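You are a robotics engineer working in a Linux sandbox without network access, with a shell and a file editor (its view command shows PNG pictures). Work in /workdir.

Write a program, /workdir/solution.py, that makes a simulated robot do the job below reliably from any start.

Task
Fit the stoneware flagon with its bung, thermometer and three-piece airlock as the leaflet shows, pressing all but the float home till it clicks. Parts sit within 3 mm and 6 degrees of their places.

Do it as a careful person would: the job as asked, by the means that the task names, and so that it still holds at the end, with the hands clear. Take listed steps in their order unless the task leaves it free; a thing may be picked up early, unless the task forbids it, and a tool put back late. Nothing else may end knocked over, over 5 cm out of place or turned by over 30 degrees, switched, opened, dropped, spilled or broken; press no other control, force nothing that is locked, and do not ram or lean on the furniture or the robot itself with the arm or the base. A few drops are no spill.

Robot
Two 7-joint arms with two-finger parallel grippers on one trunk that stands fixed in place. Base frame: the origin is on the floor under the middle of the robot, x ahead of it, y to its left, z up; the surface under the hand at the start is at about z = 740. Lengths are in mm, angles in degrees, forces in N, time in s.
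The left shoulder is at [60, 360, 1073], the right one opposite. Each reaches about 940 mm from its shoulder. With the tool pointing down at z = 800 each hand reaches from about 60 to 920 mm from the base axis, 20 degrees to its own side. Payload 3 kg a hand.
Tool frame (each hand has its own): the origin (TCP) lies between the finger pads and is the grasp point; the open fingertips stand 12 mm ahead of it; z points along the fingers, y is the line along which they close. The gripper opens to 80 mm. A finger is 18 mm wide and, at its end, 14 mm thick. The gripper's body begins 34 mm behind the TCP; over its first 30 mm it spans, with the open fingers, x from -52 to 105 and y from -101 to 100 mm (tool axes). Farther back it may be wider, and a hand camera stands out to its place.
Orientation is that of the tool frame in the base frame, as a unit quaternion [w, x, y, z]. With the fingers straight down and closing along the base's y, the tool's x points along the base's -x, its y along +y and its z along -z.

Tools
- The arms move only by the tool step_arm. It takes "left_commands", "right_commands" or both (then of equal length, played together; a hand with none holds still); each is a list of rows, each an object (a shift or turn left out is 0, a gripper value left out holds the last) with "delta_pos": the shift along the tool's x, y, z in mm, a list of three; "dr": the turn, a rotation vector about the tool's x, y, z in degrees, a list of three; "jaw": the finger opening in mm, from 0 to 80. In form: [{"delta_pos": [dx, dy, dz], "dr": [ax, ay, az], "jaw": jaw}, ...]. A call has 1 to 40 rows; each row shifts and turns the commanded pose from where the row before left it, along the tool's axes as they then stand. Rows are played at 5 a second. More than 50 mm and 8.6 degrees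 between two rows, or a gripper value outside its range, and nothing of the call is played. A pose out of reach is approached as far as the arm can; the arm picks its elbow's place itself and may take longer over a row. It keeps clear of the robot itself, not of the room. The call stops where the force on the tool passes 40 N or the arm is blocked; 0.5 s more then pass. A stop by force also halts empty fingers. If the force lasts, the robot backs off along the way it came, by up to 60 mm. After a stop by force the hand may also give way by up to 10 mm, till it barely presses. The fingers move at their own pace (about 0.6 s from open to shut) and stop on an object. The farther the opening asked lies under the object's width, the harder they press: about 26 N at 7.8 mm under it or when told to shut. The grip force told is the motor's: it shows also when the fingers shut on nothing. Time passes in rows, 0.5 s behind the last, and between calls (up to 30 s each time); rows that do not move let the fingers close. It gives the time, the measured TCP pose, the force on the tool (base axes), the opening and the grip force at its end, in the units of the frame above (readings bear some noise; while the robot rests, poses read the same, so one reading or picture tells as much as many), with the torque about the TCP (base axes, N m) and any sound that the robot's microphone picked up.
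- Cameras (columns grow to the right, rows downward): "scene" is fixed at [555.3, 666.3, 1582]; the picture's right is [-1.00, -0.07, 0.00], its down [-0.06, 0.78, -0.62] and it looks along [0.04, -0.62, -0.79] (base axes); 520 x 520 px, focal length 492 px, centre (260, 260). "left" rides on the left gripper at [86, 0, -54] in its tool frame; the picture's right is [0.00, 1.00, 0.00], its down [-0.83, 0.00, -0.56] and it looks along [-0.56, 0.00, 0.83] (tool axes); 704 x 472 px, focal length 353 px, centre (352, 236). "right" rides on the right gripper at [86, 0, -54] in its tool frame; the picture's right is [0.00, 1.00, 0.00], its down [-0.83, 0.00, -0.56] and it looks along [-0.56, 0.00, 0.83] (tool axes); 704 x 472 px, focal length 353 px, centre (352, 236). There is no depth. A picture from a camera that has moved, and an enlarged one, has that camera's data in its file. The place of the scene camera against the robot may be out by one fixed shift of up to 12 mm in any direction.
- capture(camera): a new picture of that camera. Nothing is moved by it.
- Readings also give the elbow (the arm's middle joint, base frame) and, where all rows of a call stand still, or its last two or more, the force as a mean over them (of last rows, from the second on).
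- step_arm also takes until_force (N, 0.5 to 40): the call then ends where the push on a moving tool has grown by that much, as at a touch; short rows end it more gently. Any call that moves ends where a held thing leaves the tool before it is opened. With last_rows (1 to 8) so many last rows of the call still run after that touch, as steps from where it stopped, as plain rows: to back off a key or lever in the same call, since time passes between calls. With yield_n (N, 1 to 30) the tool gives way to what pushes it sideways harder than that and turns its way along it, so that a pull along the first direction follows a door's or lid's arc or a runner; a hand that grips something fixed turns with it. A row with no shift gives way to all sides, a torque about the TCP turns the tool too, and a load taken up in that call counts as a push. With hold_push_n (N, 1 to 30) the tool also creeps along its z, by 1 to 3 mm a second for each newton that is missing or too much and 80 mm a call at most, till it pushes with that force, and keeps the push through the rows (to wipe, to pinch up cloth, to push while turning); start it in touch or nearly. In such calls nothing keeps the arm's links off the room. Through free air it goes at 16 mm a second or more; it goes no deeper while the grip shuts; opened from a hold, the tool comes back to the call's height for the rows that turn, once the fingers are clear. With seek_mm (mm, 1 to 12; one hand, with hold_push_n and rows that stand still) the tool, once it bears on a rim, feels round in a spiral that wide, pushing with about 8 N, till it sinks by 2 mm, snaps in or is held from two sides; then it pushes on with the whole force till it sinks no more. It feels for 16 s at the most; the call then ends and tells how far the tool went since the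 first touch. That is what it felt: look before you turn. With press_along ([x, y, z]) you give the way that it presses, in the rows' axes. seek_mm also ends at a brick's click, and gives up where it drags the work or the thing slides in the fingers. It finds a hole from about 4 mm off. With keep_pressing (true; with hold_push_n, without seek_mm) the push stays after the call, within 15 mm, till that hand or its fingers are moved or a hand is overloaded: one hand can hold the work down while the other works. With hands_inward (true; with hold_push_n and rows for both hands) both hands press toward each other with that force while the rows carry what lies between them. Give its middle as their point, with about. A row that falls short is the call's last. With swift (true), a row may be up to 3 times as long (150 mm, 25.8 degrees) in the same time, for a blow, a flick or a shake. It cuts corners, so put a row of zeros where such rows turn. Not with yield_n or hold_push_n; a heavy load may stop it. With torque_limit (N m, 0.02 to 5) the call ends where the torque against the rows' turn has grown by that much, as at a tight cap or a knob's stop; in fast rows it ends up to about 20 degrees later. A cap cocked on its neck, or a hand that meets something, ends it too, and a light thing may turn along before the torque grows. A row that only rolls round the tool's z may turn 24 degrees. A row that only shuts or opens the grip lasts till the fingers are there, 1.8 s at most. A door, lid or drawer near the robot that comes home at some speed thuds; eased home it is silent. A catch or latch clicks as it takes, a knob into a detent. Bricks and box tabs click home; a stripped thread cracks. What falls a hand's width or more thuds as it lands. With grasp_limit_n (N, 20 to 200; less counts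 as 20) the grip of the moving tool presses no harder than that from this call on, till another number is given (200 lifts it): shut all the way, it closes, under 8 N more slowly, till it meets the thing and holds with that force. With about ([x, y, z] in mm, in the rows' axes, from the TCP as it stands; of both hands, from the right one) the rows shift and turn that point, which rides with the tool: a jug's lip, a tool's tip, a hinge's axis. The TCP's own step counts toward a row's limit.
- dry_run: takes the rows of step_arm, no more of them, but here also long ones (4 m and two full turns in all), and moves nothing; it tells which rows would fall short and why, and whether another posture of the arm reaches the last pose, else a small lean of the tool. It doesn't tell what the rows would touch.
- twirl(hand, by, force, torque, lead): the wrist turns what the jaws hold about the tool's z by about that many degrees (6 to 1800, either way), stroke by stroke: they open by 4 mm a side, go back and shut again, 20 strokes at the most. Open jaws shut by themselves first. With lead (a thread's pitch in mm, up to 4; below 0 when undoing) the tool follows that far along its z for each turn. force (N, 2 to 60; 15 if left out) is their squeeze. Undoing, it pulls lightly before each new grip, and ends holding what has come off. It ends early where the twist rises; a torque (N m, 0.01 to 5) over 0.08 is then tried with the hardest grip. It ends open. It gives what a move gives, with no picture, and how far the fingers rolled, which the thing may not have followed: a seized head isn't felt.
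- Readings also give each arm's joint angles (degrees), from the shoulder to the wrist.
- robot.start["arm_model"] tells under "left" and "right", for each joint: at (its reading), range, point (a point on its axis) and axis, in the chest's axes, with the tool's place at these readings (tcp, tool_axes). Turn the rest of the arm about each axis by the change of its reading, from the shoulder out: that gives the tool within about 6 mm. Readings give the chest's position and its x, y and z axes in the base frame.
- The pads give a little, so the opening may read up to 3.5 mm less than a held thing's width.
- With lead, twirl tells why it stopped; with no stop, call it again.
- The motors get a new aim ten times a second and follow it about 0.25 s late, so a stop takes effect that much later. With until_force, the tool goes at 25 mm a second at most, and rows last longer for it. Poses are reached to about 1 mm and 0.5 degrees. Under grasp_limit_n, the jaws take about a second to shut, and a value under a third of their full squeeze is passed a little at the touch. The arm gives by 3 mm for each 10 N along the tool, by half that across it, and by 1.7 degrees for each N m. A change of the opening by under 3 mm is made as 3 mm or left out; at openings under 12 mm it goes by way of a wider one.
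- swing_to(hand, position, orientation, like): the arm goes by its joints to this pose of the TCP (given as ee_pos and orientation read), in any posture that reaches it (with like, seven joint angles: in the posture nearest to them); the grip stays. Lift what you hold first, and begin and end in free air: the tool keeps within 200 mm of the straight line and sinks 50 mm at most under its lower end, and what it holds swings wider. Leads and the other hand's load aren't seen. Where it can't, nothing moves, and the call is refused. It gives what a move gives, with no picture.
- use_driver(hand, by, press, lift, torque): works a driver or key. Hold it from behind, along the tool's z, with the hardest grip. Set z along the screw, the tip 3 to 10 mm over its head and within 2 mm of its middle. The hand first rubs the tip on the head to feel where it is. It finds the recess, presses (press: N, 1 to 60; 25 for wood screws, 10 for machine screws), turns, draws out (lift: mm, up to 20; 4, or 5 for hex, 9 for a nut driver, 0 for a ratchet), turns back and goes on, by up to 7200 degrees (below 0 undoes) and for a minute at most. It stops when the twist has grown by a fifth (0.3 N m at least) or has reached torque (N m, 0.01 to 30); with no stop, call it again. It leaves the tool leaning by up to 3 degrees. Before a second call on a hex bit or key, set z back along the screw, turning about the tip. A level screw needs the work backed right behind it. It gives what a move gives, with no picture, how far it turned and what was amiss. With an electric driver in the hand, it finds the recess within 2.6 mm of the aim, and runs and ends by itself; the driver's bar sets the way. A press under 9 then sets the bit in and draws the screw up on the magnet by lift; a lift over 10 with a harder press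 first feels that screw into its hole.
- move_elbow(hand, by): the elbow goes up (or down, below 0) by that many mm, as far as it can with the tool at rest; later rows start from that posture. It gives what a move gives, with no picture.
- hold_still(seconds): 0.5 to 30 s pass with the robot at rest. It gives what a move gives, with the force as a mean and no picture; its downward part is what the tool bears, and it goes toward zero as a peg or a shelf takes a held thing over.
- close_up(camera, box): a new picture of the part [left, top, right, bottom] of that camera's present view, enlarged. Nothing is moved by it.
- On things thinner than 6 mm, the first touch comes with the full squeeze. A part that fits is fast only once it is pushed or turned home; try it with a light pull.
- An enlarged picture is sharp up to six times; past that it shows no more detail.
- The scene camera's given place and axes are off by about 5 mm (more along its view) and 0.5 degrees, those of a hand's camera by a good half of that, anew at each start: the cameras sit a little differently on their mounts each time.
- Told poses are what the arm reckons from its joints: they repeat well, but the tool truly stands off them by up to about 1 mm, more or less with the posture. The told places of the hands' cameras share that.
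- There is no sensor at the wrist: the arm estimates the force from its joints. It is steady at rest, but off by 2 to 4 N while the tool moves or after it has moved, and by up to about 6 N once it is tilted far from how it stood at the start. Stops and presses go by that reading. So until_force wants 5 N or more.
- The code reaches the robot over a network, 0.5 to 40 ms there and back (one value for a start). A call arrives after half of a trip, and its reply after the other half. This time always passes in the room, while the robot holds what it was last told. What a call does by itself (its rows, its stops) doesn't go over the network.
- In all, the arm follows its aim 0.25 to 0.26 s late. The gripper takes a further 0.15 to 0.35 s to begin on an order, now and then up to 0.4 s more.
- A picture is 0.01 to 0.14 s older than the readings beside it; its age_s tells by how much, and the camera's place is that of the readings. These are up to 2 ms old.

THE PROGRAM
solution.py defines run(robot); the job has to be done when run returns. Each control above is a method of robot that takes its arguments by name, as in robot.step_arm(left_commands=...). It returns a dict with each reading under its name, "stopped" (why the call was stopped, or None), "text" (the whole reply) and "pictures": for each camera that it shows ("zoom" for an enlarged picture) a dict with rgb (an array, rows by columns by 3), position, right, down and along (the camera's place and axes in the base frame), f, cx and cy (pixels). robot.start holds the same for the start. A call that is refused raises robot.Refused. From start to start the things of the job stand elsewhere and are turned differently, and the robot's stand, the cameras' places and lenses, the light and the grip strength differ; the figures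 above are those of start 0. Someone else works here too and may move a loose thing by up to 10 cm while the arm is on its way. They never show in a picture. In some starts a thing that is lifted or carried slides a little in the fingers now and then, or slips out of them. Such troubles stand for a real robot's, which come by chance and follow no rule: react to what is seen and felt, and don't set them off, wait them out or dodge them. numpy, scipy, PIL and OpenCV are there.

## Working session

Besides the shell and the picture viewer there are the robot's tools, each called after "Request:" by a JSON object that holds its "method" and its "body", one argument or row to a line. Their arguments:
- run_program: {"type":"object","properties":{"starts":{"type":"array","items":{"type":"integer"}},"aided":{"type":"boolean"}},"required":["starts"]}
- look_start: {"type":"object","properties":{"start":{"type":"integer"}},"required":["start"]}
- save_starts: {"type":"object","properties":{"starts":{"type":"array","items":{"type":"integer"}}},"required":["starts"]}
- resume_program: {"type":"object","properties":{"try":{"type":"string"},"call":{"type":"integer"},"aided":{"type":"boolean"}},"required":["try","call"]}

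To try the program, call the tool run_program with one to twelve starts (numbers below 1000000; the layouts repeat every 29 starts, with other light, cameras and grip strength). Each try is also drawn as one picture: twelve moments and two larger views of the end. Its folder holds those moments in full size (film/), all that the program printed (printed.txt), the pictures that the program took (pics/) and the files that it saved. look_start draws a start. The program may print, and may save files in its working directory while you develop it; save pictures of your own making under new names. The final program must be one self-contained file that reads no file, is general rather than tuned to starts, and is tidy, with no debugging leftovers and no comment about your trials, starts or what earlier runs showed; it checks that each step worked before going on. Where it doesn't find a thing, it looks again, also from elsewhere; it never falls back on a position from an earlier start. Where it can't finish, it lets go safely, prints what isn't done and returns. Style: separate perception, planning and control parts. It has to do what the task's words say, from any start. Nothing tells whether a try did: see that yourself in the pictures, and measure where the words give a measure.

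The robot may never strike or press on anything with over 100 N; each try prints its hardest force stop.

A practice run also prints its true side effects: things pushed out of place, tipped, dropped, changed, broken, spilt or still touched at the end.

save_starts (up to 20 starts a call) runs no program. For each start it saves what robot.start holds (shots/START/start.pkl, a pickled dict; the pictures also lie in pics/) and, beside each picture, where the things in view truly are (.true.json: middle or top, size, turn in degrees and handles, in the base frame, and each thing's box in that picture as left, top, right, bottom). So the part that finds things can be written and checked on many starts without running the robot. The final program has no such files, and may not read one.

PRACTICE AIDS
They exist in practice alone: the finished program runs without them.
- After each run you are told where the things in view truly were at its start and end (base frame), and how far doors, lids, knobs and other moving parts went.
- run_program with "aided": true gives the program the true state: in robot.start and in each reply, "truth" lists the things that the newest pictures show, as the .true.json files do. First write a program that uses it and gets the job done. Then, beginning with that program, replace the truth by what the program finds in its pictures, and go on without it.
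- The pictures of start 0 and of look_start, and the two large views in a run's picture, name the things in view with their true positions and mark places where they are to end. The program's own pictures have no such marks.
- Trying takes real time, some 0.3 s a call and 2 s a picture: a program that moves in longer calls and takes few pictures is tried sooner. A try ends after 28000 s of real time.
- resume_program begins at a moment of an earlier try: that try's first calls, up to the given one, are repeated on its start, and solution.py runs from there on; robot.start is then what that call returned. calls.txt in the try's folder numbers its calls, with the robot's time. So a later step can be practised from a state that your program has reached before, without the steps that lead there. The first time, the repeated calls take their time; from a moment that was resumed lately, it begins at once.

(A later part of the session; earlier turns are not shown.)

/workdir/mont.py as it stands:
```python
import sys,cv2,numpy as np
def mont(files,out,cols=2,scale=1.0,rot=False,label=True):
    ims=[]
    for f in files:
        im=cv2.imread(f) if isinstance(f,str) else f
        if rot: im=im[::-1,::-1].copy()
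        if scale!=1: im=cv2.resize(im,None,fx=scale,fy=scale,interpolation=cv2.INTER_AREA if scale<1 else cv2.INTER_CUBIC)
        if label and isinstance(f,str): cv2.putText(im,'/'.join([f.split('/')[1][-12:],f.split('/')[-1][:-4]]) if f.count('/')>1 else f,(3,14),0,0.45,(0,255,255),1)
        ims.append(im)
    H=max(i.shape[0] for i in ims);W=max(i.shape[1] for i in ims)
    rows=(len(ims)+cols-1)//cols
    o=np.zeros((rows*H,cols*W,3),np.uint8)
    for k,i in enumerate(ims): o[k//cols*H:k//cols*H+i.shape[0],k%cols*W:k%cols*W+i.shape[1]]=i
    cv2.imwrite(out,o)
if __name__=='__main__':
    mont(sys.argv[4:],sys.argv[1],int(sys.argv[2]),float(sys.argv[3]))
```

View /workdir/v/a.png

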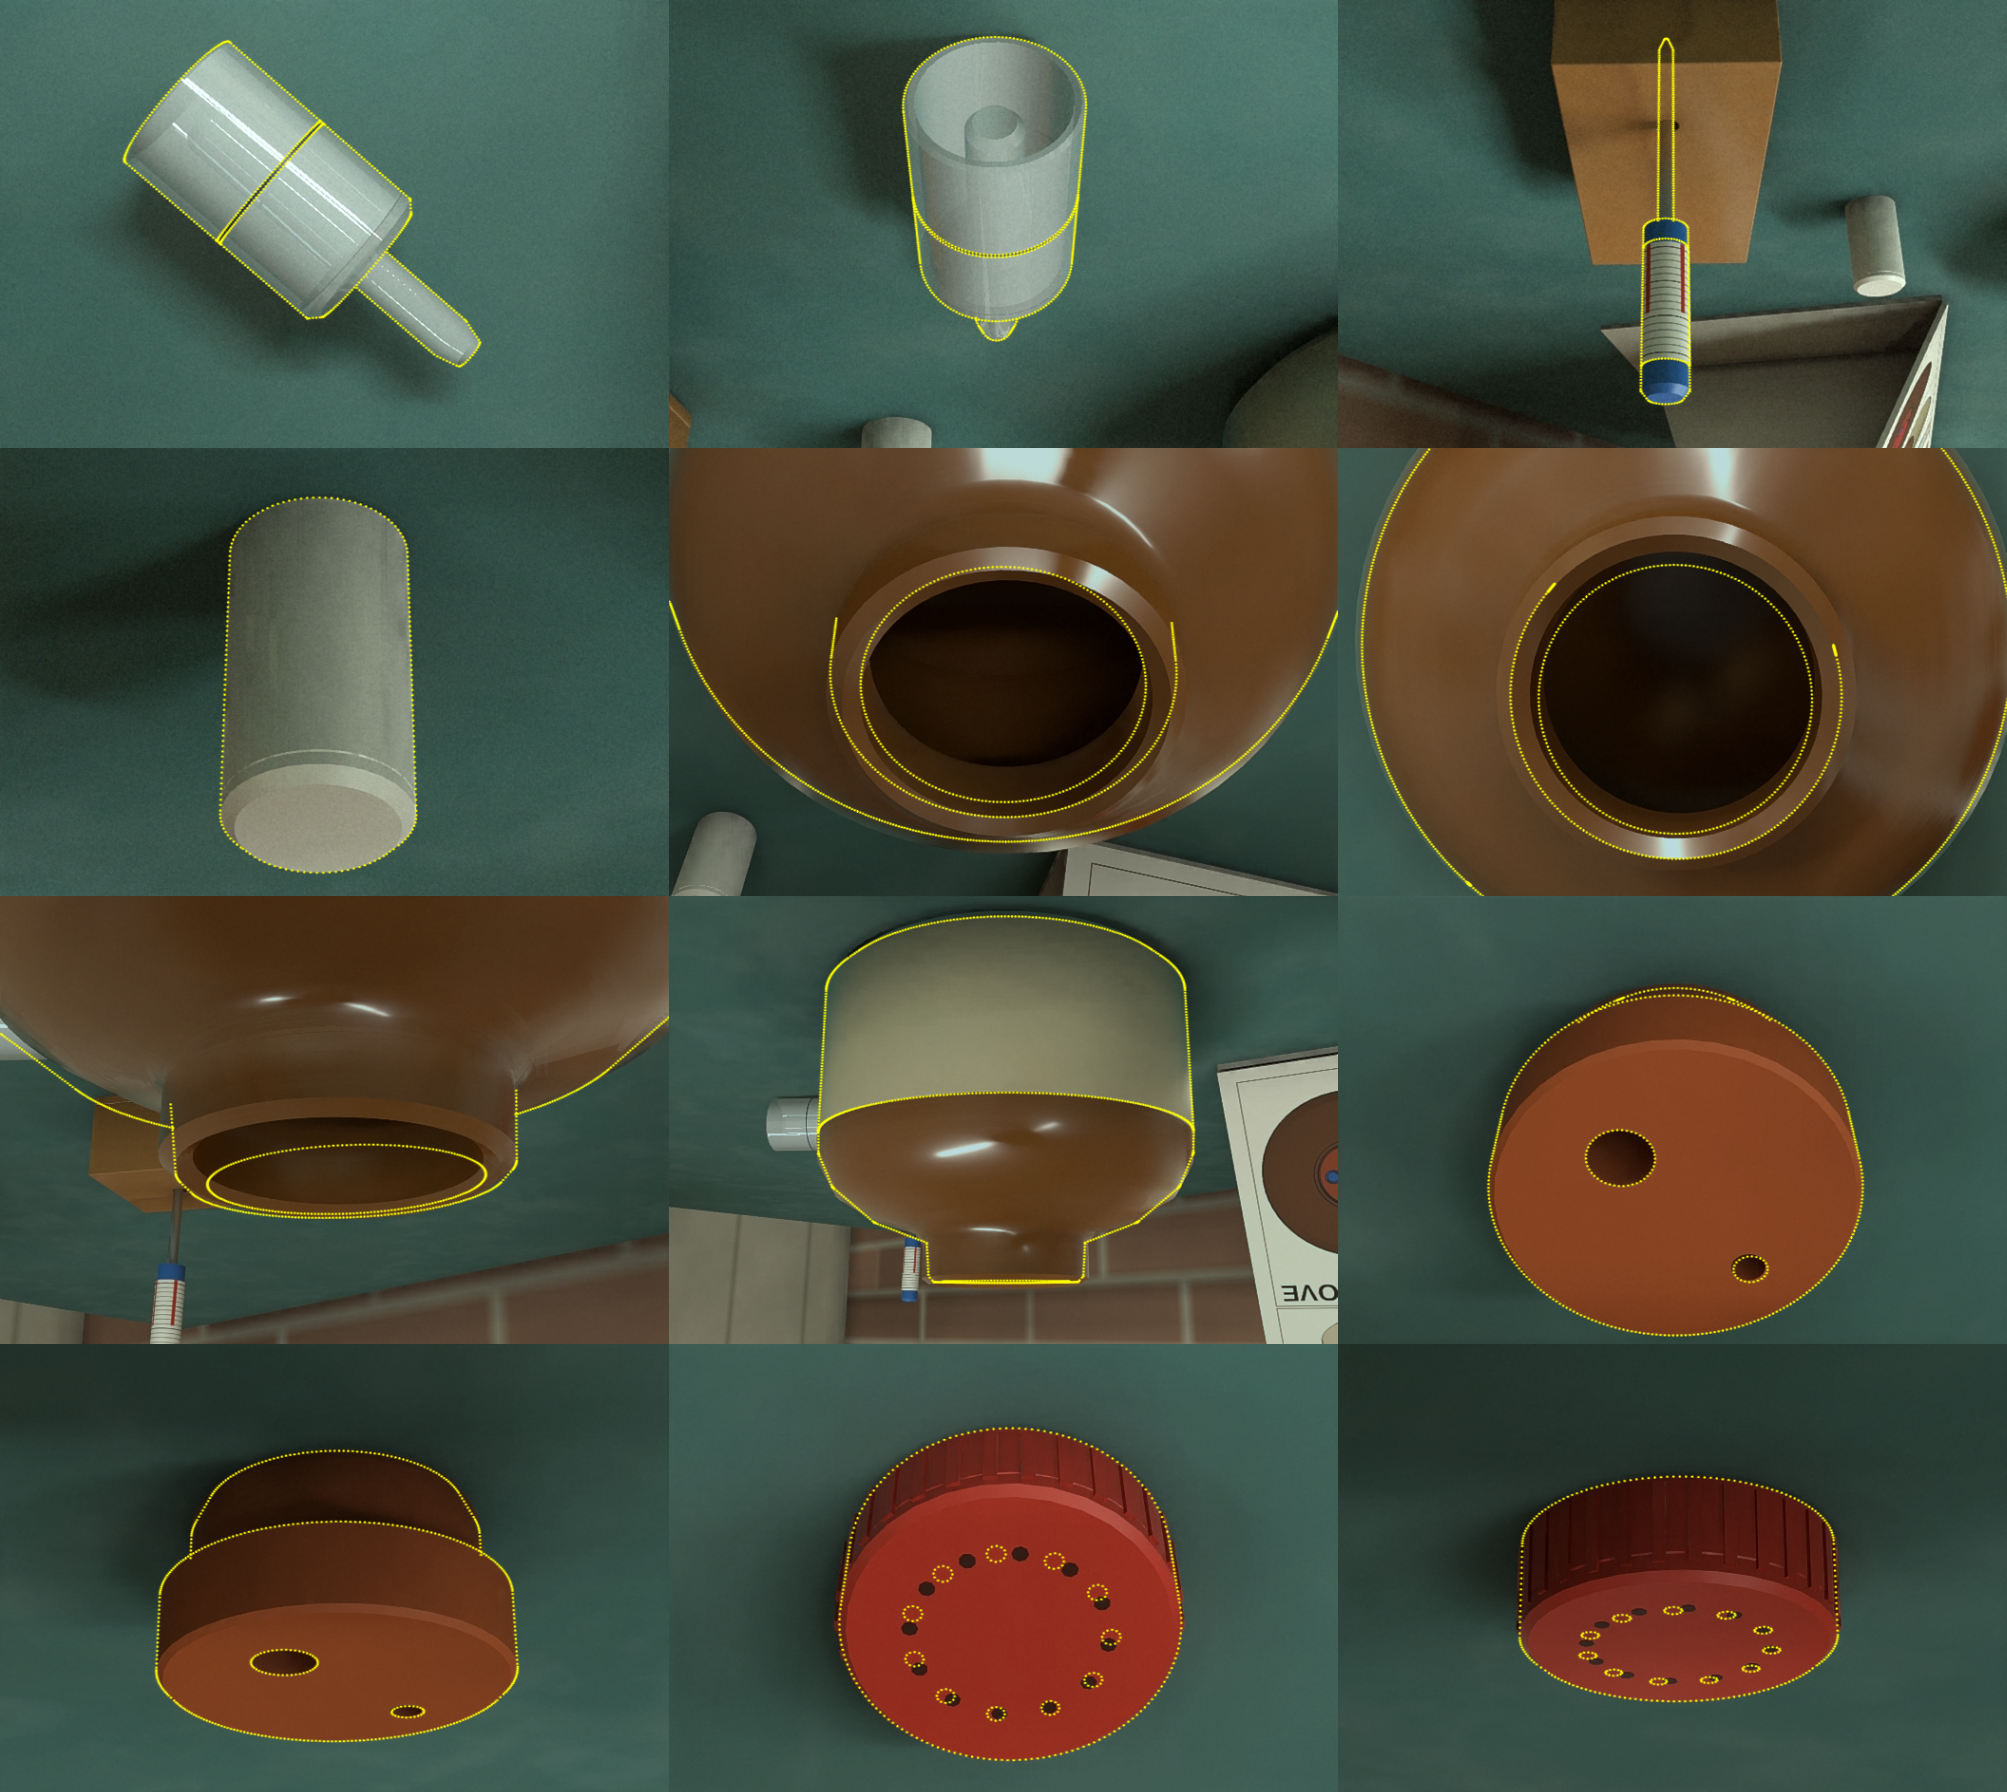

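```bash
cd /workdir; ls; ls src runs shots; wc -l src/*; cat src/10_head.py src/20_shapes.py
```

```text
dev.py
ex1.py
ex2.py
ex3.py
ex4.py
ex5.py
ex6.py
ex7.py
ex8.py
lib0.py
mont.py
pics
runs
shots
solution.py
src
start0
t1.py
t2.py
t3.py
t4.py
t5.py
t6.py
v
runs:
002_start0
003_start0
004_start0
005_start0
006_start0
007_start0
008_start0
009_start0
010_start0
010_start13
010_start18
010_start3
011_start0
012_start0

shots:
0
1
10
11
12
13
14
15
16
17
18
19
2
3
4
5
6
7
8
9

src:
10_head.py
20_shapes.py
30_vision.py
   72 src/10_head.py
  201 src/20_shapes.py
  229 src/30_vision.py
  502 total
"""Fit a stoneware flagon with its bung, thermometer and three-piece airlock.

The file has four parts: the shapes of the things, perception (finding those shapes in the
hand cameras' pictures), planning (reach, clearance and the choice of grasps) and control.
Lengths are in mm, angles in degrees, forces in N.  A pose is a 4 x 4 matrix; a part's own z
runs along its axis, from the end that goes in first.
"""
from collections import namedtuple
from dataclasses import dataclass

import cv2
import numpy as np
from scipy.spatial.transform import Rotation

X, Y, Z = np.eye(3)
TABLE_Z = 740.0
HANDS = ("left", "right")


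def unit(v):
    v = np.asarray(v, float)
    return v / np.maximum(np.linalg.norm(v, axis=-1, keepdims=True), 1e-9)


def make_pose(position=(0, 0, 0), rotation=np.eye(3)):
    pose = np.eye(4)
    pose[:3, :3], pose[:3, 3] = rotation, position
    return pose


def turn(axis, degrees):
    return Rotation.from_rotvec(np.asarray(axis, float) * degrees, degrees=True).as_matrix()


def turn_between(first, second):
    """Rotation vector, in the base frame, that takes one pose's axes to the other's."""
    return Rotation.from_matrix(second[:3, :3] @ first[:3, :3].T).as_rotvec(degrees=True)


def axes_along(z, x_hint=None):
    """Right-handed axes with this z, and x as near to the hint as can be."""
    z = unit(z)
    if x_hint is None:
        x_hint = X if abs(z[0]) < 0.9 else Y
    x = unit(x_hint - z * (z @ x_hint))
    return np.stack([x, np.cross(z, x), z], axis=1)


def heading(degrees):
    return turn(Z, degrees)[:, 0]


def angle(a, b):
    return float(np.degrees(np.arccos(np.clip(unit(a) @ unit(b), -1, 1))))


def carry(pose, points):
    return np.asarray(points, float) @ pose[:3, :3].T + pose[:3, 3]


def into(pose, points):
    return (np.asarray(points, float) - pose[:3, 3]) @ pose[:3, :3]


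def shifted(pose, shift):
    return make_pose(pose[:3, 3] + shift, pose[:3, :3])


def inverse(pose):
    return np.linalg.inv(pose)


# ======================================================================================
# Shapes
# ======================================================================================

# Colour ranges: log brightness, log red/green and log blue/green, with the table as reference.
COLOURS = {
    "table": ((3.3, 5.3), (-0.47, -0.25), (-0.19, -0.04)),
    "white": ((4.0, 6.5), (-0.17, 0.10), (-0.24, 0.04)),
    "clear": ((4.0, 6.5), (-0.20, 0.16), (-0.24, 0.04)),
    "cream": ((3.9, 5.8), (-0.14, 0.10), (-0.40, -0.18)),
    "glaze": ((3.0, 5.3), (0.16, 0.50), (-0.80, -0.25)),
    "wood": ((3.2, 5.3), (0.18, 0.46), (-0.75, -0.42)),
    "rubber": ((2.8, 5.2), (0.56, 0.92), (-0.80, -0.38)),
    "red": ((2.3, 4.9), (0.92, 1.60), (-0.48, -0.05)),
    "blue": ((3.0, 5.4), (-0.90, -0.36), (0.20, 0.75)),
    "pad": ((2.6, 4.45), (-0.12, 0.16), (-0.22, 0.02)),
    "ink": ((2.0, 4.7), (-0.60, 0.10), (-0.05, 0.70)),
    "steel": ((2.0, 6.5), (-0.60, 0.90), (-0.80, 0.40)),
}
COLOUR_NAMES = list(COLOURS)
COLOUR_RANGES = np.array([COLOURS[name] for name in COLOUR_NAMES], np.float32)

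# Points on visible edges, the edge's way there, the side that is not of the colour, and the colour.
Edges = namedtuple("Edges", "points tangents outward colours")


def edge_run(points, tangents, outward, colour):
    points = np.asarray(points, float).reshape(-1, 3)
    return Edges(points, np.broadcast_to(tangents, points.shape), np.broadcast_to(outward, points.shape),
                 np.full(len(points), COLOUR_NAMES.index(colour)))


def straight_run(start, end, outward, colour, spacing):
    start, end = np.asarray(start, float), np.asarray(end, float)
    count = max(1, round(np.linalg.norm(end - start) / spacing))
    along = (np.arange(count)[:, None] + 0.5) / count
    return edge_run(start + along * (end - start), unit(end - start), outward, colour)


def joined(runs):
    return Edges(*(np.concatenate(column) for column in zip(*runs)))


def picked(edges, keep):
    return Edges(*(column[keep] for column in edges))


def circle(radius, spacing):
    """Radial and tangential unit vectors all round a circle."""
    count = max(12, round(2 * np.pi * radius / spacing))
    phi = 2 * np.pi * np.arange(count) / count
    radial = np.stack([np.cos(phi), np.sin(phi), 0 * phi], axis=1)
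    return radial, np.cross(Z, radial)


class Lathe:
    """A solid of revolution.

    profile: (radius, height, colour of the stretch that starts there), from bottom to top.
    holes: (x, y, radius) of round openings in the top face.
    """

    def __init__(self, profile, holes=(), spin_period=0.0):
        self.outline = np.array([corner[:2] for corner in profile], float)
        self.colours = [corner[2] for corner in profile[:-1]]
        self.holes, self.spin_period = holes, spin_period
        self.ways = unit(np.diff(self.outline, axis=0))
        self.normals = np.stack([self.ways[:, 1], -self.ways[:, 0]], axis=1)
        self.radius, self.length = self.outline.max(axis=0)
        self.centre = Z * self.length / 2

    def radius_at(self, heights):
        rising = self.outline[:, 1] + 1e-6 * np.arange(len(self.outline))
        return np.interp(heights, rising, self.outline[:, 0], left=-1.0, right=-1.0)

    def contains(self, points, margin=0.0):
        height = points[..., 2]
        within = (height > -margin) & (height < self.length + margin)
        radius = self.radius_at(np.clip(height, 0.01, self.length - 0.01))
        return within & (np.hypot(points[..., 0], points[..., 1]) < radius + margin)

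    def distance(self, points):
        """Distance of the points from the surface, below zero inside."""
        flat = np.stack([np.hypot(points[..., 0], points[..., 1]), points[..., 2]], axis=-1)[..., None, :]
        start, span = self.outline[:-1], np.diff(self.outline, axis=0)
        along = np.clip(((flat - start) * span).sum(-1) / (span ** 2).sum(-1), 0, 1)
        gap = np.linalg.norm(flat - start - along[..., None] * span, axis=-1).min(-1)
        return np.where(self.contains(points), -gap, gap)

    def edges(self, eye, spacing, with_holes=True):
        runs = self._flanks(eye, spacing) + self._rims(eye, spacing)
        if with_holes:
            runs += self.hole_edges(eye, spacing)
        return joined(runs)

    def hole_edges(self, eye, spacing):
        runs = []
        for x, y, radius in self.holes if eye[2] > self.length else ():
            radial, tangent = circle(radius, spacing)
            runs.append(edge_run([x, y, self.length] + radius * radial, tangent, -radial, self.colours[-1]))
        return runs

    def _flanks(self, eye, spacing):
        """The lines along which the view grazes each conical stretch."""
        runs, reach, bearing = [], np.hypot(eye[0], eye[1]), np.arctan2(eye[1], eye[0])
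        for (r0, z0), (r1, z1), (nr, nz), colour in zip(self.outline, self.outline[1:], self.normals, self.colours):
            if abs(nr) * reach <= abs(r0 * nr + (z0 - eye[2]) * nz) or np.hypot(r1 - r0, z1 - z0) < spacing / 2:
                continue
            offset = np.arccos((r0 * nr + (z0 - eye[2]) * nz) / (nr * reach))
            for phi in (bearing - offset, bearing + offset):
                radial = np.array([np.cos(phi), np.sin(phi), 0.0])
                runs.append(straight_run(r0 * radial + z0 * Z, r1 * radial + z1 * Z, nr * radial + nz * Z,
                                         colour, spacing))
        return runs

    def _rims(self, eye, spacing):
        """The arcs where two stretches meet at the outline or change colour."""
        runs = []
        for k in range(1, len(self.outline) - 1):
            radius, height = self.outline[k]
            radial, tangent = circle(radius, spacing)
            points = radius * radial + height * Z
            below, above = (n[0] * radial + n[1] * Z for n in self.normals[k - 1:k + 1])
            faces = [((eye - points) * normal).sum(1) > 0 for normal in (below, above)]
            if self.ways[k - 1, 0] * self.ways[k, 1] > self.ways[k - 1, 1] * self.ways[k, 0]:
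                for keep, colour in ((faces[0] & ~faces[1], self.colours[k - 1]),
                                     (faces[1] & ~faces[0], self.colours[k])):
                    runs.append(edge_run(points[keep], tangent[keep], unit(below + above)[keep], colour))
            if self.colours[k - 1] != self.colours[k]:
                keep = faces[0] & faces[1]
                upward = self.ways[k, 0] * radial[keep] + self.ways[k, 1] * Z
                marked_below = COLOUR_NAMES.index(self.colours[k - 1]) > COLOUR_NAMES.index(self.colours[k])
                runs.append(edge_run(points[keep], tangent[keep], upward if marked_below else -upward,
                                     self.colours[k - 1] if marked_below else self.colours[k]))
        return runs


class Prism:
    """A convex polygon in y and z (corners anticlockwise), drawn out to both sides along x."""

    holes = ()

    def __init__(self, corners, half_width, colour, seen_face=None):
        self.corners, self.half_width = np.array(corners, float), half_width
        self.colour, self.seen_face = colour, seen_face
        ways = unit(np.roll(self.corners, -1, axis=0) - self.corners)
        self.normals = np.vstack([np.stack([0 * ways[:, 0], ways[:, 1], -ways[:, 0]], axis=1), X, -X])
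        self.levels = np.append((self.normals[:-2, 1:] * self.corners).sum(1), [half_width, half_width])
        self.centre = np.append(0.0, self.corners.mean(axis=0))
        self.radius = float(np.hypot(half_width, np.abs(self.corners[:, 0]).max()))
        self.length = float(self.corners[:, 1].max())

    def contains(self, points, margin=0.0):
        return (points @ self.normals.T - self.levels).max(-1) < margin

    def distance(self, points):
        heights = points @ self.normals.T - self.levels
        across, along = heights[..., :-2].max(-1), heights[..., -2:].max(-1)
        return np.where((across > 0) & (along > 0), np.hypot(across, along), np.maximum(across, along))

    def edges(self, eye, spacing, with_holes=True):
        count, runs = len(self.corners), []
        facing = self.normals @ eye > self.levels
        if self.seen_face is not None:
            facing &= np.arange(count + 2) == self.seen_face
        for k, corner in enumerate(self.corners):
            following = self.corners[(k + 1) % count]
            ridges = [((k - 1) % count, k, [-self.half_width, *corner], [self.half_width, *corner]),
                      (k, count, [self.half_width, *corner], [self.half_width, *following]),
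                      (k, count + 1, [-self.half_width, *corner], [-self.half_width, *following])]
            for one, other, start, end in ridges:
                if facing[one] != facing[other]:
                    shown = one if facing[one] else other
                    outward = np.cross(np.subtract(end, start), self.normals[shown])
                    outward *= np.sign(outward @ self.normals[one + other - shown])
                    runs.append(straight_run(start, end, unit(outward), self.colour, spacing))
        return joined(runs or [edge_run([], X, X, self.colour)])


BIG_HOLE, SMALL_HOLE = -12.0, 17.5      # along the bung's x
SHAPES = {
    "flagon": Lathe([(0, 0, "cream"), (70, 0, "cream"), (74, 4, "cream"), (74, 62, "glaze"), (73.5, 70, "glaze"),
                     (68, 82, "glaze"), (52, 95, "glaze"), (31, 103, "glaze"), (30, 116, "glaze"),
                     (28, 118, "glaze"), (0, 118, None)], holes=[(0, 0, 24.5)]),
    "bung": Lathe([(0, 0, "rubber"), (21.5, 0, "rubber"), (23.8, 5, "rubber"), (23.8, 16, "rubber"),
                   (28.5, 16, "rubber"), (28.5, 28.8, "rubber"), (27.3, 30, "rubber"), (0, 30, None)],
                  holes=[(BIG_HOLE, 0, 5.1), (SMALL_HOLE, 0, 2.7)], spin_period=360.0),
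    "thermometer": Lathe([(0, 0, "steel"), (0.6, 0, "steel"), (2.1, 4, "steel"), (2.1, 66, "blue"), (6, 66, "blue"),
                          (6, 72, "white"), (6, 105, "blue"), (6, 111, "blue"), (4.5, 113, "blue"), (0, 113, None)]),
    "cup": Lathe([(0, 0, "clear"), (3.4, 0, "clear"), (4.75, 5, "clear"), (4.75, 28, "clear"), (14, 28, "clear"),
                  (16, 30, "clear"), (16, 53.1, "ink"), (16, 53.9, "clear"), (16, 78, "clear"), (0, 78, None)]),
    "float": Lathe([(0, 0, "white"), (10.5, 0, "white"), (10.5, 36.5, "white"), (9, 38, "white"), (0, 38, None)]),
    "cap": Lathe([(0, 0, "red"), (18.7, 0, "red"), (18.7, 12, "red"), (17.5, 13, "red"), (0, 13, None)],
                 holes=[(11 * np.cos(phi), 11 * np.sin(phi), 1.0) for phi in 2 * np.pi * np.arange(11) / 11],
                 spin_period=360 / 11),
    "block": Prism([(-30, 0), (30, 0), (30, 36), (-30, 36)], 65.0, "wood"),
    "leaflet": Prism([(-96, 0), (96, 0), (45, 265)], 210.0, "white", seen_face=2),
}
PARTS = ("bung", "thermometer", "cup", "float", "cap")
```

```bash
cd /workdir; cat src/30_vision.py dev.py lib0.py t6.py
```

```text
# ======================================================================================
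# Perception
# ======================================================================================

TABLE_RGB = np.array([62, 92, 82], np.float32)
COLOUR_SLACK = np.array([0.3, 0.07, 0.07], np.float32)


def colour_features(rgb):
    logs = np.log(rgb + 6)
    return np.stack([logs[..., 1], logs[..., 0] - logs[..., 1], logs[..., 2] - logs[..., 1]], axis=-1)


def likeness(features, ranges):
    """1 within a colour's ranges, falling to 0 outside them."""
    beyond = np.maximum(ranges[..., 0] - features, features - ranges[..., 1])
    return np.exp(-((np.maximum(beyond, 0) / COLOUR_SLACK) ** 2).sum(-1))


def contrast(first, second):
    """How clearly two colours differ, from 0 to 1; a change of light counts less than one of hue."""
    gap = np.linalg.norm((first - second) * np.array([0.55, 1, 1], np.float32), axis=-1)
    return np.clip((gap - 0.03) / 0.15, 0, 1)


def table_gains(rgb):
    """Channel gains that bring the table, the commonest colour in view, to its reference."""
    pixels = cv2.resize(rgb, None, fx=0.125, fy=0.125, interpolation=cv2.INTER_AREA).reshape(-1, 3).astype(np.float32)
    green = pixels[pixels[:, 1] > 1.12 * pixels[:, 0]]
    return TABLE_RGB / np.median(green if len(green) > 50 else pixels, axis=0)


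class View:
    """A picture, the pose of its camera, and what of the robot stands in its way."""

    def __init__(self, picture, pose, gains, screens=()):
        self.rgb = picture["rgb"].astype(np.float32) * gains
        self.pose, self.eye, self.screens = pose, pose[:3, 3], list(screens)
        self.focal = picture["f"]
        self.centre = np.array([picture["cx"], picture["cy"]]) - 0.5
        self.size = np.array(self.rgb.shape[1::-1])
        self._blurred = {}

    def project(self, points):
        local = into(self.pose, points)
        return self.centre + self.focal * local[..., :2] / np.maximum(local[..., 2:], 1.0)

    def pixels_per_mm(self, point):
        return self.focal / max(into(self.pose, point)[2], 1.0)

    def in_frame(self, pixels, border=2):
        return ((pixels > border) & (pixels < self.size - 1 - border)).all(-1)

    def on_level(self, pixels, height):
        """Where the rays through these pixels meet a level plane; NaN where they do not."""
        flat = (np.asarray(pixels, float) - self.centre) / self.focal
        rays = np.concatenate([flat, np.ones_like(flat[..., :1])], axis=-1) @ self.pose[:3, :3].T
        return self.eye + rays * (height - self.eye[2]) / np.where(rays[..., 2:] < -0.05, rays[..., 2:], np.nan)

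    def blurred(self, sigma):
        sigma = 0.7 * 1.5 ** round(np.log(max(sigma, 0.7) / 0.7) / np.log(1.5))
        if sigma not in self._blurred:
            self._blurred[sigma] = cv2.GaussianBlur(self.rgb, (0, 0), sigma)
        return self._blurred[sigma]

    def colours_at(self, pixels, sigma):
        flat = pixels.reshape(-1, 2).astype(np.float32)
        padded = np.zeros((-(-len(flat) // 1024) * 1024, 2), np.float32)
        padded[:len(flat)] = flat
        found = cv2.remap(self.blurred(sigma), padded.reshape(-1, 1024, 2), None, cv2.INTER_LINEAR,
                          borderMode=cv2.BORDER_REPLICATE)
        return found.reshape(-1, 3)[:len(flat)].reshape(*pixels.shape[:-1], 3)

    def colour_map(self, colour):
        return likeness(colour_features(self.blurred(1.0)), COLOUR_RANGES[COLOUR_NAMES.index(colour)])


def hidden(eye, points, solids, margin=0.5):
    """Which of the points lie behind one of the solids, given as (shape, pose), from the eye."""
    blocked = np.zeros(len(points), bool)
    length = np.linalg.norm(eye - points, axis=1, keepdims=True)
    ways = (eye - points) / length
    for shape, pose in solids:
        size = np.hypot(shape.radius, shape.length / 2) + margin
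        middle = carry(pose, shape.centre) - points
        nearest = (middle * ways).sum(1, keepdims=True)
        near = ~blocked & ((middle ** 2).sum(1) - nearest[:, 0] ** 2 < size ** 2)
        if near.any():
            steps = np.clip(nearest[near] + size * np.linspace(-1, 1, 41), 1.5 + 2 * abs(margin), length[near])
            probes = points[near, None] + steps[..., None] * ways[near, None]
            blocked[near] = shape.contains(into(pose, probes), margin).any(1)
    return blocked


def seen_edges(view, shape, pose, spacing, others=(), with_holes=True):
    """The shape's edges that the view should show, in the base frame."""
    local = shape.edges(into(pose, view.eye), spacing, with_holes)
    edges = Edges(carry(pose, local.points), local.tangents @ pose[:3, :3].T, local.outward @ pose[:3, :3].T,
                  local.colours)
    edges = picked(edges, ~hidden(view.eye, edges.points, [(shape, pose)], margin=-0.25))
    return picked(edges, ~hidden(view.eye, edges.points, others))


def picture_normals(view, edges):
    """The edges' pixels, and unit vectors across them that point outward."""
    pixels = view.project(edges.points)
    along = view.project(edges.points + 0.01 * edges.tangents) - pixels
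    normals = unit(np.stack([along[:, 1], -along[:, 0]], axis=1))
    outward = view.project(edges.points + 0.01 * edges.outward) - pixels
    return pixels, normals * np.where((normals * outward).sum(1, keepdims=True) < 0, -1, 1)


def edge_evidence(inner, outer, colours):
    """How much two colours look like the inside and the outside of an edge."""
    ranges = COLOUR_RANGES[colours]
    own = likeness(inner, ranges)
    return own * contrast(inner, outer) * (1 - 0.5 * likeness(outer, ranges))


def match_scores(view, shape, pose, shifts, grain, others=()):
    """How well the picture bears out the shape at the pose, moved by each of the shifts (0 to 1)."""
    spacing = max(grain, (shape.radius + shape.length / 3) / 9)
    edges = seen_edges(view, shape, pose, spacing, others, with_holes=False)
    edges = picked(edges, ~np.isin(edges.colours, [COLOUR_NAMES.index("ink"), COLOUR_NAMES.index("steel")]))
    if len(edges.points) < 6:
        return np.zeros(len(shifts))
    across = max(1.5, grain * view.pixels_per_mm(carry(pose, shape.centre)))
    normals = picture_normals(view, edges)[1]
    pixels = view.project(edges.points + shifts[:, None])
    inner, outer = (colour_features(view.colours_at(pixels + side * across * normals, across / 2))
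                    for side in (-1, 1))
    shown = view.in_frame(pixels)
    evidence = (edge_evidence(inner, outer, edges.colours) * shown).sum(1)
    return evidence / np.maximum(shown.sum(1), 0.6 * shown.shape[1])


def locate_edges(view, edges, reach):
    """Search the picture across each edge, up to reach pixels: offsets found and their evidence."""
    pixels, normals = picture_normals(view, edges)
    step = max(0.6, reach / 10)
    offsets = step * np.arange(-14, 15)
    sideways = normals[:, None, ::-1] * [1, -1] * 1.5 * step
    line = pixels[:, None] + offsets[:, None] * normals[:, None]
    rgb = np.mean([view.colours_at(line + k * sideways, step) for k in (-1, 0, 1)], axis=0)
    features = colour_features(rgb)
    slope = np.linalg.norm(rgb[:, 2:] - rgb[:, :-2], axis=-1)
    before, here, after = slope[:, 2:-4], slope[:, 3:-3], slope[:, 4:-2]
    evidence = edge_evidence(features[:, :-8], features[:, 8:], edges.colours[:, None])
    evidence = evidence * ((here >= before) & (here > after)) * view.in_frame(line[:, 4:-4], 3 * step)
    merit = evidence * np.sqrt(here / (here.max(1, keepdims=True) + 1e-6)) * np.exp(-(offsets[4:-4] / reach) ** 2)
    best = (np.arange(len(pixels)), merit.argmax(1))
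    curvature = np.minimum(before[best] - 2 * here[best] + after[best], -1e-6)
    found = offsets[4:-4][best[1]] + step * np.clip(0.5 * (before[best] - after[best]) / curvature, -0.5, 0.5)
    return pixels, normals, found, evidence[best]


def nudged(pose, pivot, change):
    """The pose shifted by change[:3] and turned about the pivot by the rotation vector change[3:]."""
    rotation = turn(change[3:], 1.0)
    return make_pose(pivot + rotation @ (pose[:3, 3] - pivot) + change[:3], rotation @ pose[:3, :3])


def fit_pose(views, edges_of, guess, pivot, doubt, reaches, axes=np.eye(3)):
    """Move a pose till its edges lie on those in the pictures.

    edges_of(view, pose) gives the edges; doubt is how far the guess may be out along and about
    the axes; reaches are the search widths in mm, coarse to fine.  Gives the pose and the share
    of the edges that were found where they belong.
    """
    basis = np.kron(np.eye(2), axes)
    firmness = basis @ np.diag(1 / np.square(doubt)) @ basis.T
    pose, change, share = guess, np.zeros(6), 0.0
    for reach in reaches:
        slopes, gaps, weights, limits = [], [], [], []
        for view in views:
            edges = edges_of(view, pose)
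            edges = picked(edges, view.in_frame(view.project(edges.points), 4))
            if len(edges.points) == 0:
                continue
            scale = view.pixels_per_mm(pivot + change[:3])
            pixels, normals, found, evidence = locate_edges(view, edges, max(3.0, reach * scale))
            moves = [np.broadcast_to(way, edges.points.shape) for way in np.eye(3)]
            moves += [np.radians(np.cross(way, edges.points - pivot - change[:3])) for way in np.eye(3)]
            slopes.append(np.stack([((view.project(edges.points + 0.01 * move) - pixels) * normals).sum(1)
                                    for move in moves], axis=1) / (0.01 * scale))
            gaps.append(found / scale)
            weights.append(evidence)
            limits.append(np.full(len(found), max(0.3, 1.2 / scale)))
        if sum(map(len, gaps)) < 12:
            return pose, 0.0
        slopes, gaps, weights, limits = map(np.concatenate, (slopes, gaps, weights, limits))
        step = np.zeros(6)
        for width in np.geomspace(reach, max(reach / 5, 0.1), 5):
            trust = weights / (1 + ((gaps - slopes @ step) / width) ** 2) ** 2 / max(reach / 3, 0.3) ** 2
            step = np.linalg.solve(slopes.T @ (slopes * trust[:, None]) + firmness,
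                                   slopes.T @ (trust * gaps) - firmness @ change)
        change += step
        pose = nudged(guess, pivot, change)
        share = float(np.mean((weights > 0.15) & (np.abs(gaps - slopes @ step) < limits)))
    return pose, share


def best_spin(view, shape, pose, others):
    """The pose turned about the shape's axis so that its holes lie on the dark spots."""
    spins = np.arange(0, shape.spin_period, min(3.0, shape.spin_period / 16))
    holes = np.array([[x, y, shape.length] for x, y, _ in shape.holes])
    poses = [pose @ make_pose(rotation=turn(Z, spin)) for spin in spins]
    spots = np.array([carry(candidate, holes) for candidate in poses])
    sigma = 0.6 * min(hole[2] for hole in shape.holes) * view.pixels_per_mm(spots[0, 0])
    redness = np.log(view.colours_at(view.project(spots), sigma)[..., 0] + 6)
    redness[hidden(view.eye, spots.reshape(-1, 3), others).reshape(redness.shape)] = np.median(redness)
    return poses[int(redness.sum(1).argmin())]


def fit_shape(view, shape, guess, doubt, others=(), reach=4.0, axes=np.eye(3)):
    """Fit a shape to one picture: by its outline first, then with its holes."""
    others = list(others) + view.screens
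    spacing = max((shape.radius + shape.length / 3) / 35, 2.5 / view.pixels_per_mm(carry(guess, shape.centre)))

    def fit(pose, reaches, with_holes):
        return fit_pose([view], lambda v, p: seen_edges(v, shape, p, spacing, others, with_holes), pose,
                        carry(pose, shape.centre), doubt, reaches, axes)

    pose = fit(guess, np.geomspace(reach, 1.0, 4), False)[0]
    if getattr(shape, "spin_period", 0) and into(pose, view.eye)[2] > shape.length:
        pose = best_spin(view, shape, pose, others)
    return fit(pose, (1.5, 0.8, 0.5, 0.5), True)


import glob,pickle,json,time
def build(upto=99):
    return ''.join(open(f).read() for f in sorted(glob.glob('/workdir/src/*.py')) if int(f.split('/')[-1][:2])<=upto)
exec(compile(build(89),'built','exec'))
from mont import mont
np.set_printoptions(precision=2,suppress=True,linewidth=160)
def told(pic): return make_pose(pic['position'],np.stack([pic['right'],pic['down'],pic['along']],1))
def draw(view,items,spacing=0.7,others=()):
    im=np.clip(view.rgb[:,:,::-1],0,255).astype('u1').copy()
    for shape,pose in items:
        e=seen_edges(view,shape,pose,max(spacing,3/view.pixels_per_mm(carry(pose,shape.centre))),list(others)+view.screens)
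        for u,v in view.project(e.points):
            if abs(u)<5000 and abs(v)<5000: cv2.circle(im,(int(u*16),int(v*16)),10,(0,255,255),-1,cv2.LINE_AA,4)
    return im
NAMES={'stoneware flagon':'flagon','airlock float':'float','two-hole bung':'bung','thermometer':'thermometer','airlock cup':'cup','airlock cap':'cap','oak block':'block','leaflet':'leaflet'}
def true_pose(t):
    n=NAMES[t['name']]; sh=SHAPES[n]; c=np.array(t['centre'],float)
    R=turn(Z,t['yaw'])
    if t['tilt']>45: R=R@turn(X,-90)
    return make_pose(c-R@Z*sh.length/2,R)
import numpy as np, cv2, pickle
from scipy.spatial.transform import Rotation as Rot
def q2R(q): return Rot.from_quat([q[1],q[2],q[3],q[0]]).as_matrix()
def R2q(R):
    q=Rot.from_matrix(R).as_quat(); return [float(q[3]),float(q[0]),float(q[1]),float(q[2])]
def rz(a): return Rot.from_euler('z',a,degrees=True).as_matrix()
def ry(a): return Rot.from_euler('y',a,degrees=True).as_matrix()
def rx(a): return Rot.from_euler('x',a,degrees=True).as_matrix()
DOWN=np.diag([-1.,1,-1])
class Bot:
    def __init__(s,robot):
        s.r=robot; s.last=robot.start; s.truth={}; s.upd(robot.start)
    def upd(s,rep):
        if 'left_ee_pos' in rep: s.last=rep
        t=rep.get('truth')
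        if t:
            if isinstance(t,dict): t=t.get('things',t)
            for x in t: s.truth[x['name']]=x
        return rep
    def pose(s,h): return np.array(s.last[h+'_ee_pos'],float),q2R(s.last[h+'_orientation'])
    def rows(s,h,p,R,jaw=None,step=40,astep=8):
        p0,R0=s.pose(h)
        if R is None: R=R0
        rv=Rot.from_matrix(R0.T@R).as_rotvec(degrees=True)
        n=int(max(1,np.ceil(np.linalg.norm(p-p0)/step),np.ceil(np.linalg.norm(rv)/astep)))
        out=[];Rc=R0
        for i in range(n):
            d=Rc.T@(p-p0)/n
            row={'delta_pos':d.tolist(),'dr':(rv/n).tolist()}
            if jaw is not None: row['jaw']=jaw
            out.append(row); Rc=Rc@Rot.from_rotvec(rv/n,degrees=True).as_matrix()
        return out
    def move(s,h,p,R=None,jaw=None,step=40,astep=8,**kw):
        p=np.array(p,float)
        rows=s.rows(h,p,R,jaw,step,astep)
        for i in range(0,len(rows),40):
            rep=s.upd(s.r.step_arm(**{h+'_commands':rows[i:i+40]},**kw))
            if rep['stopped']: break
        pp,RR=s.pose(h)
        print('move',h,p.round(1),'err',(pp-p).round(1),'ang',0 if R is None else np.linalg.norm(Rot.from_matrix(RR.T@R).as_rotvec(degrees=True)).round(2),'F',rep[h+'_contact_force'],'w',rep[h+'_grip_width'],'stop',rep['stopped'],'t',rep['clock'])
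        return rep
    def jaw(s,h,w,**kw):
        rep=s.upd(s.r.step_arm(**{h+'_commands':[{'jaw':w}]},**kw))
        print('jaw',h,w,rep[h+'_grip_width'],rep[h+'_grip_force'],rep[h+'_contact_force'],rep['stopped'])
        return rep
    def cap(s,c): return s.upd(s.r.capture(camera=c))['pictures'][c]
    def zoom(s,c,box): return s.upd(s.r.close_up(camera=c,box=[float(b) for b in box]))['pictures']['zoom']
def proj(c,P):
    d=np.array(P,float)-np.array(c['position']); z=d@np.array(c['along'])
    return np.stack([c['cx']+c['f']*(d@np.array(c['right']))/z,c['cy']+c['f']*(d@np.array(c['down']))/z],-1)
CAMP=np.array([86.,0,-54]); CAMA=np.array([-0.5626,0,0.8268])
def look_pose(target,R,dist):
    return np.array(target,float)-R@(CAMP+CAMA*dist)
def frame(z,x):
    z=np.array(z,float);z/=np.linalg.norm(z);x=np.array(x,float);x-=z*(x@z);x/=np.linalg.norm(x)
    return np.stack([x,np.cross(z,x),z],1)
def zoom_at(b,h,P,rad):
    p,R=b.pose(h)
    c=dict(position=p+R@CAMP,along=R@CAMA,right=R[:,1],down=np.cross(R@CAMA,R[:,1]),f=353,cx=352,cy=236)
    u,v=proj(c,P); d=(np.array(P)-c['position'])@c['along']; w=max(rad*353/d,39.4)
    return b.zoom(h,[max(0,u-w*1.49),max(0,v-w),min(704,u+w*1.49),min(472,v+w)])
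def show(tag,h,rep):
    extra=[l for l in rep['text'].split('\n') if not l.startswith(('left_','right_','chest','clock','left joints','right joints'))]
    print(tag,'t',rep['clock'],rep[h+'_ee_pos'],rep[h+'_orientation'],'F',rep[h+'_contact_force'],'M',rep[h+'_moment'],'w',rep[h+'_grip_width'],rep[h+'_grip_force'],'stop',(rep['stopped'] or '')[:60],[e[:260] for e in extra if not e.startswith('stopped')])
def T(b,n): 
    t=b.truth[n]; print('  truth',n,t['centre'],'yaw',t['yaw'],'tilt',t['tilt'],t['foot_top_z']); return np.array(t['centre'])
def st(b,h,rows,tag='',**kw):
    rep=b.upd(b.r.step_arm(**{h+'_commands':rows},**kw)); show(tag,h,rep); return rep
def fine(b,h,p,R):
    b.move(h,p,R); b.move(h,p,R)
from dev import *
d=pickle.load(open('runs/004_start0/views.pkl','rb'))
s=pickle.load(open('shots/0/start.pkl','rb'))
G={h:table_gains(s['pictures'][h]['rgb']) for h in HANDS}
tr={t['name']:t for t in json.load(open('shots/0/pics/000_scene.true.json'))['things']}
ims=[]
for n,h,_,pic in d:
    v=View(pic,told(pic),G[h]); sh=SHAPES[NAMES[n]]; g=true_pose(tr[n]); t0=time.time()
    p,q=fit_shape(v,sh,g,(5,5,5,3,3,5))
    print(n,h,round(q,2),carry(p,sh.centre)-carry(g,sh.centre),turn_between(g,p),round(time.time()-t0,2))
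    ims.append(draw(v,[(sh,p)]))
mont([ims[i] for i in (0,3,5,9,11,13,14,15,16,20,21,23)],'v/a.png',3,0.95)
```

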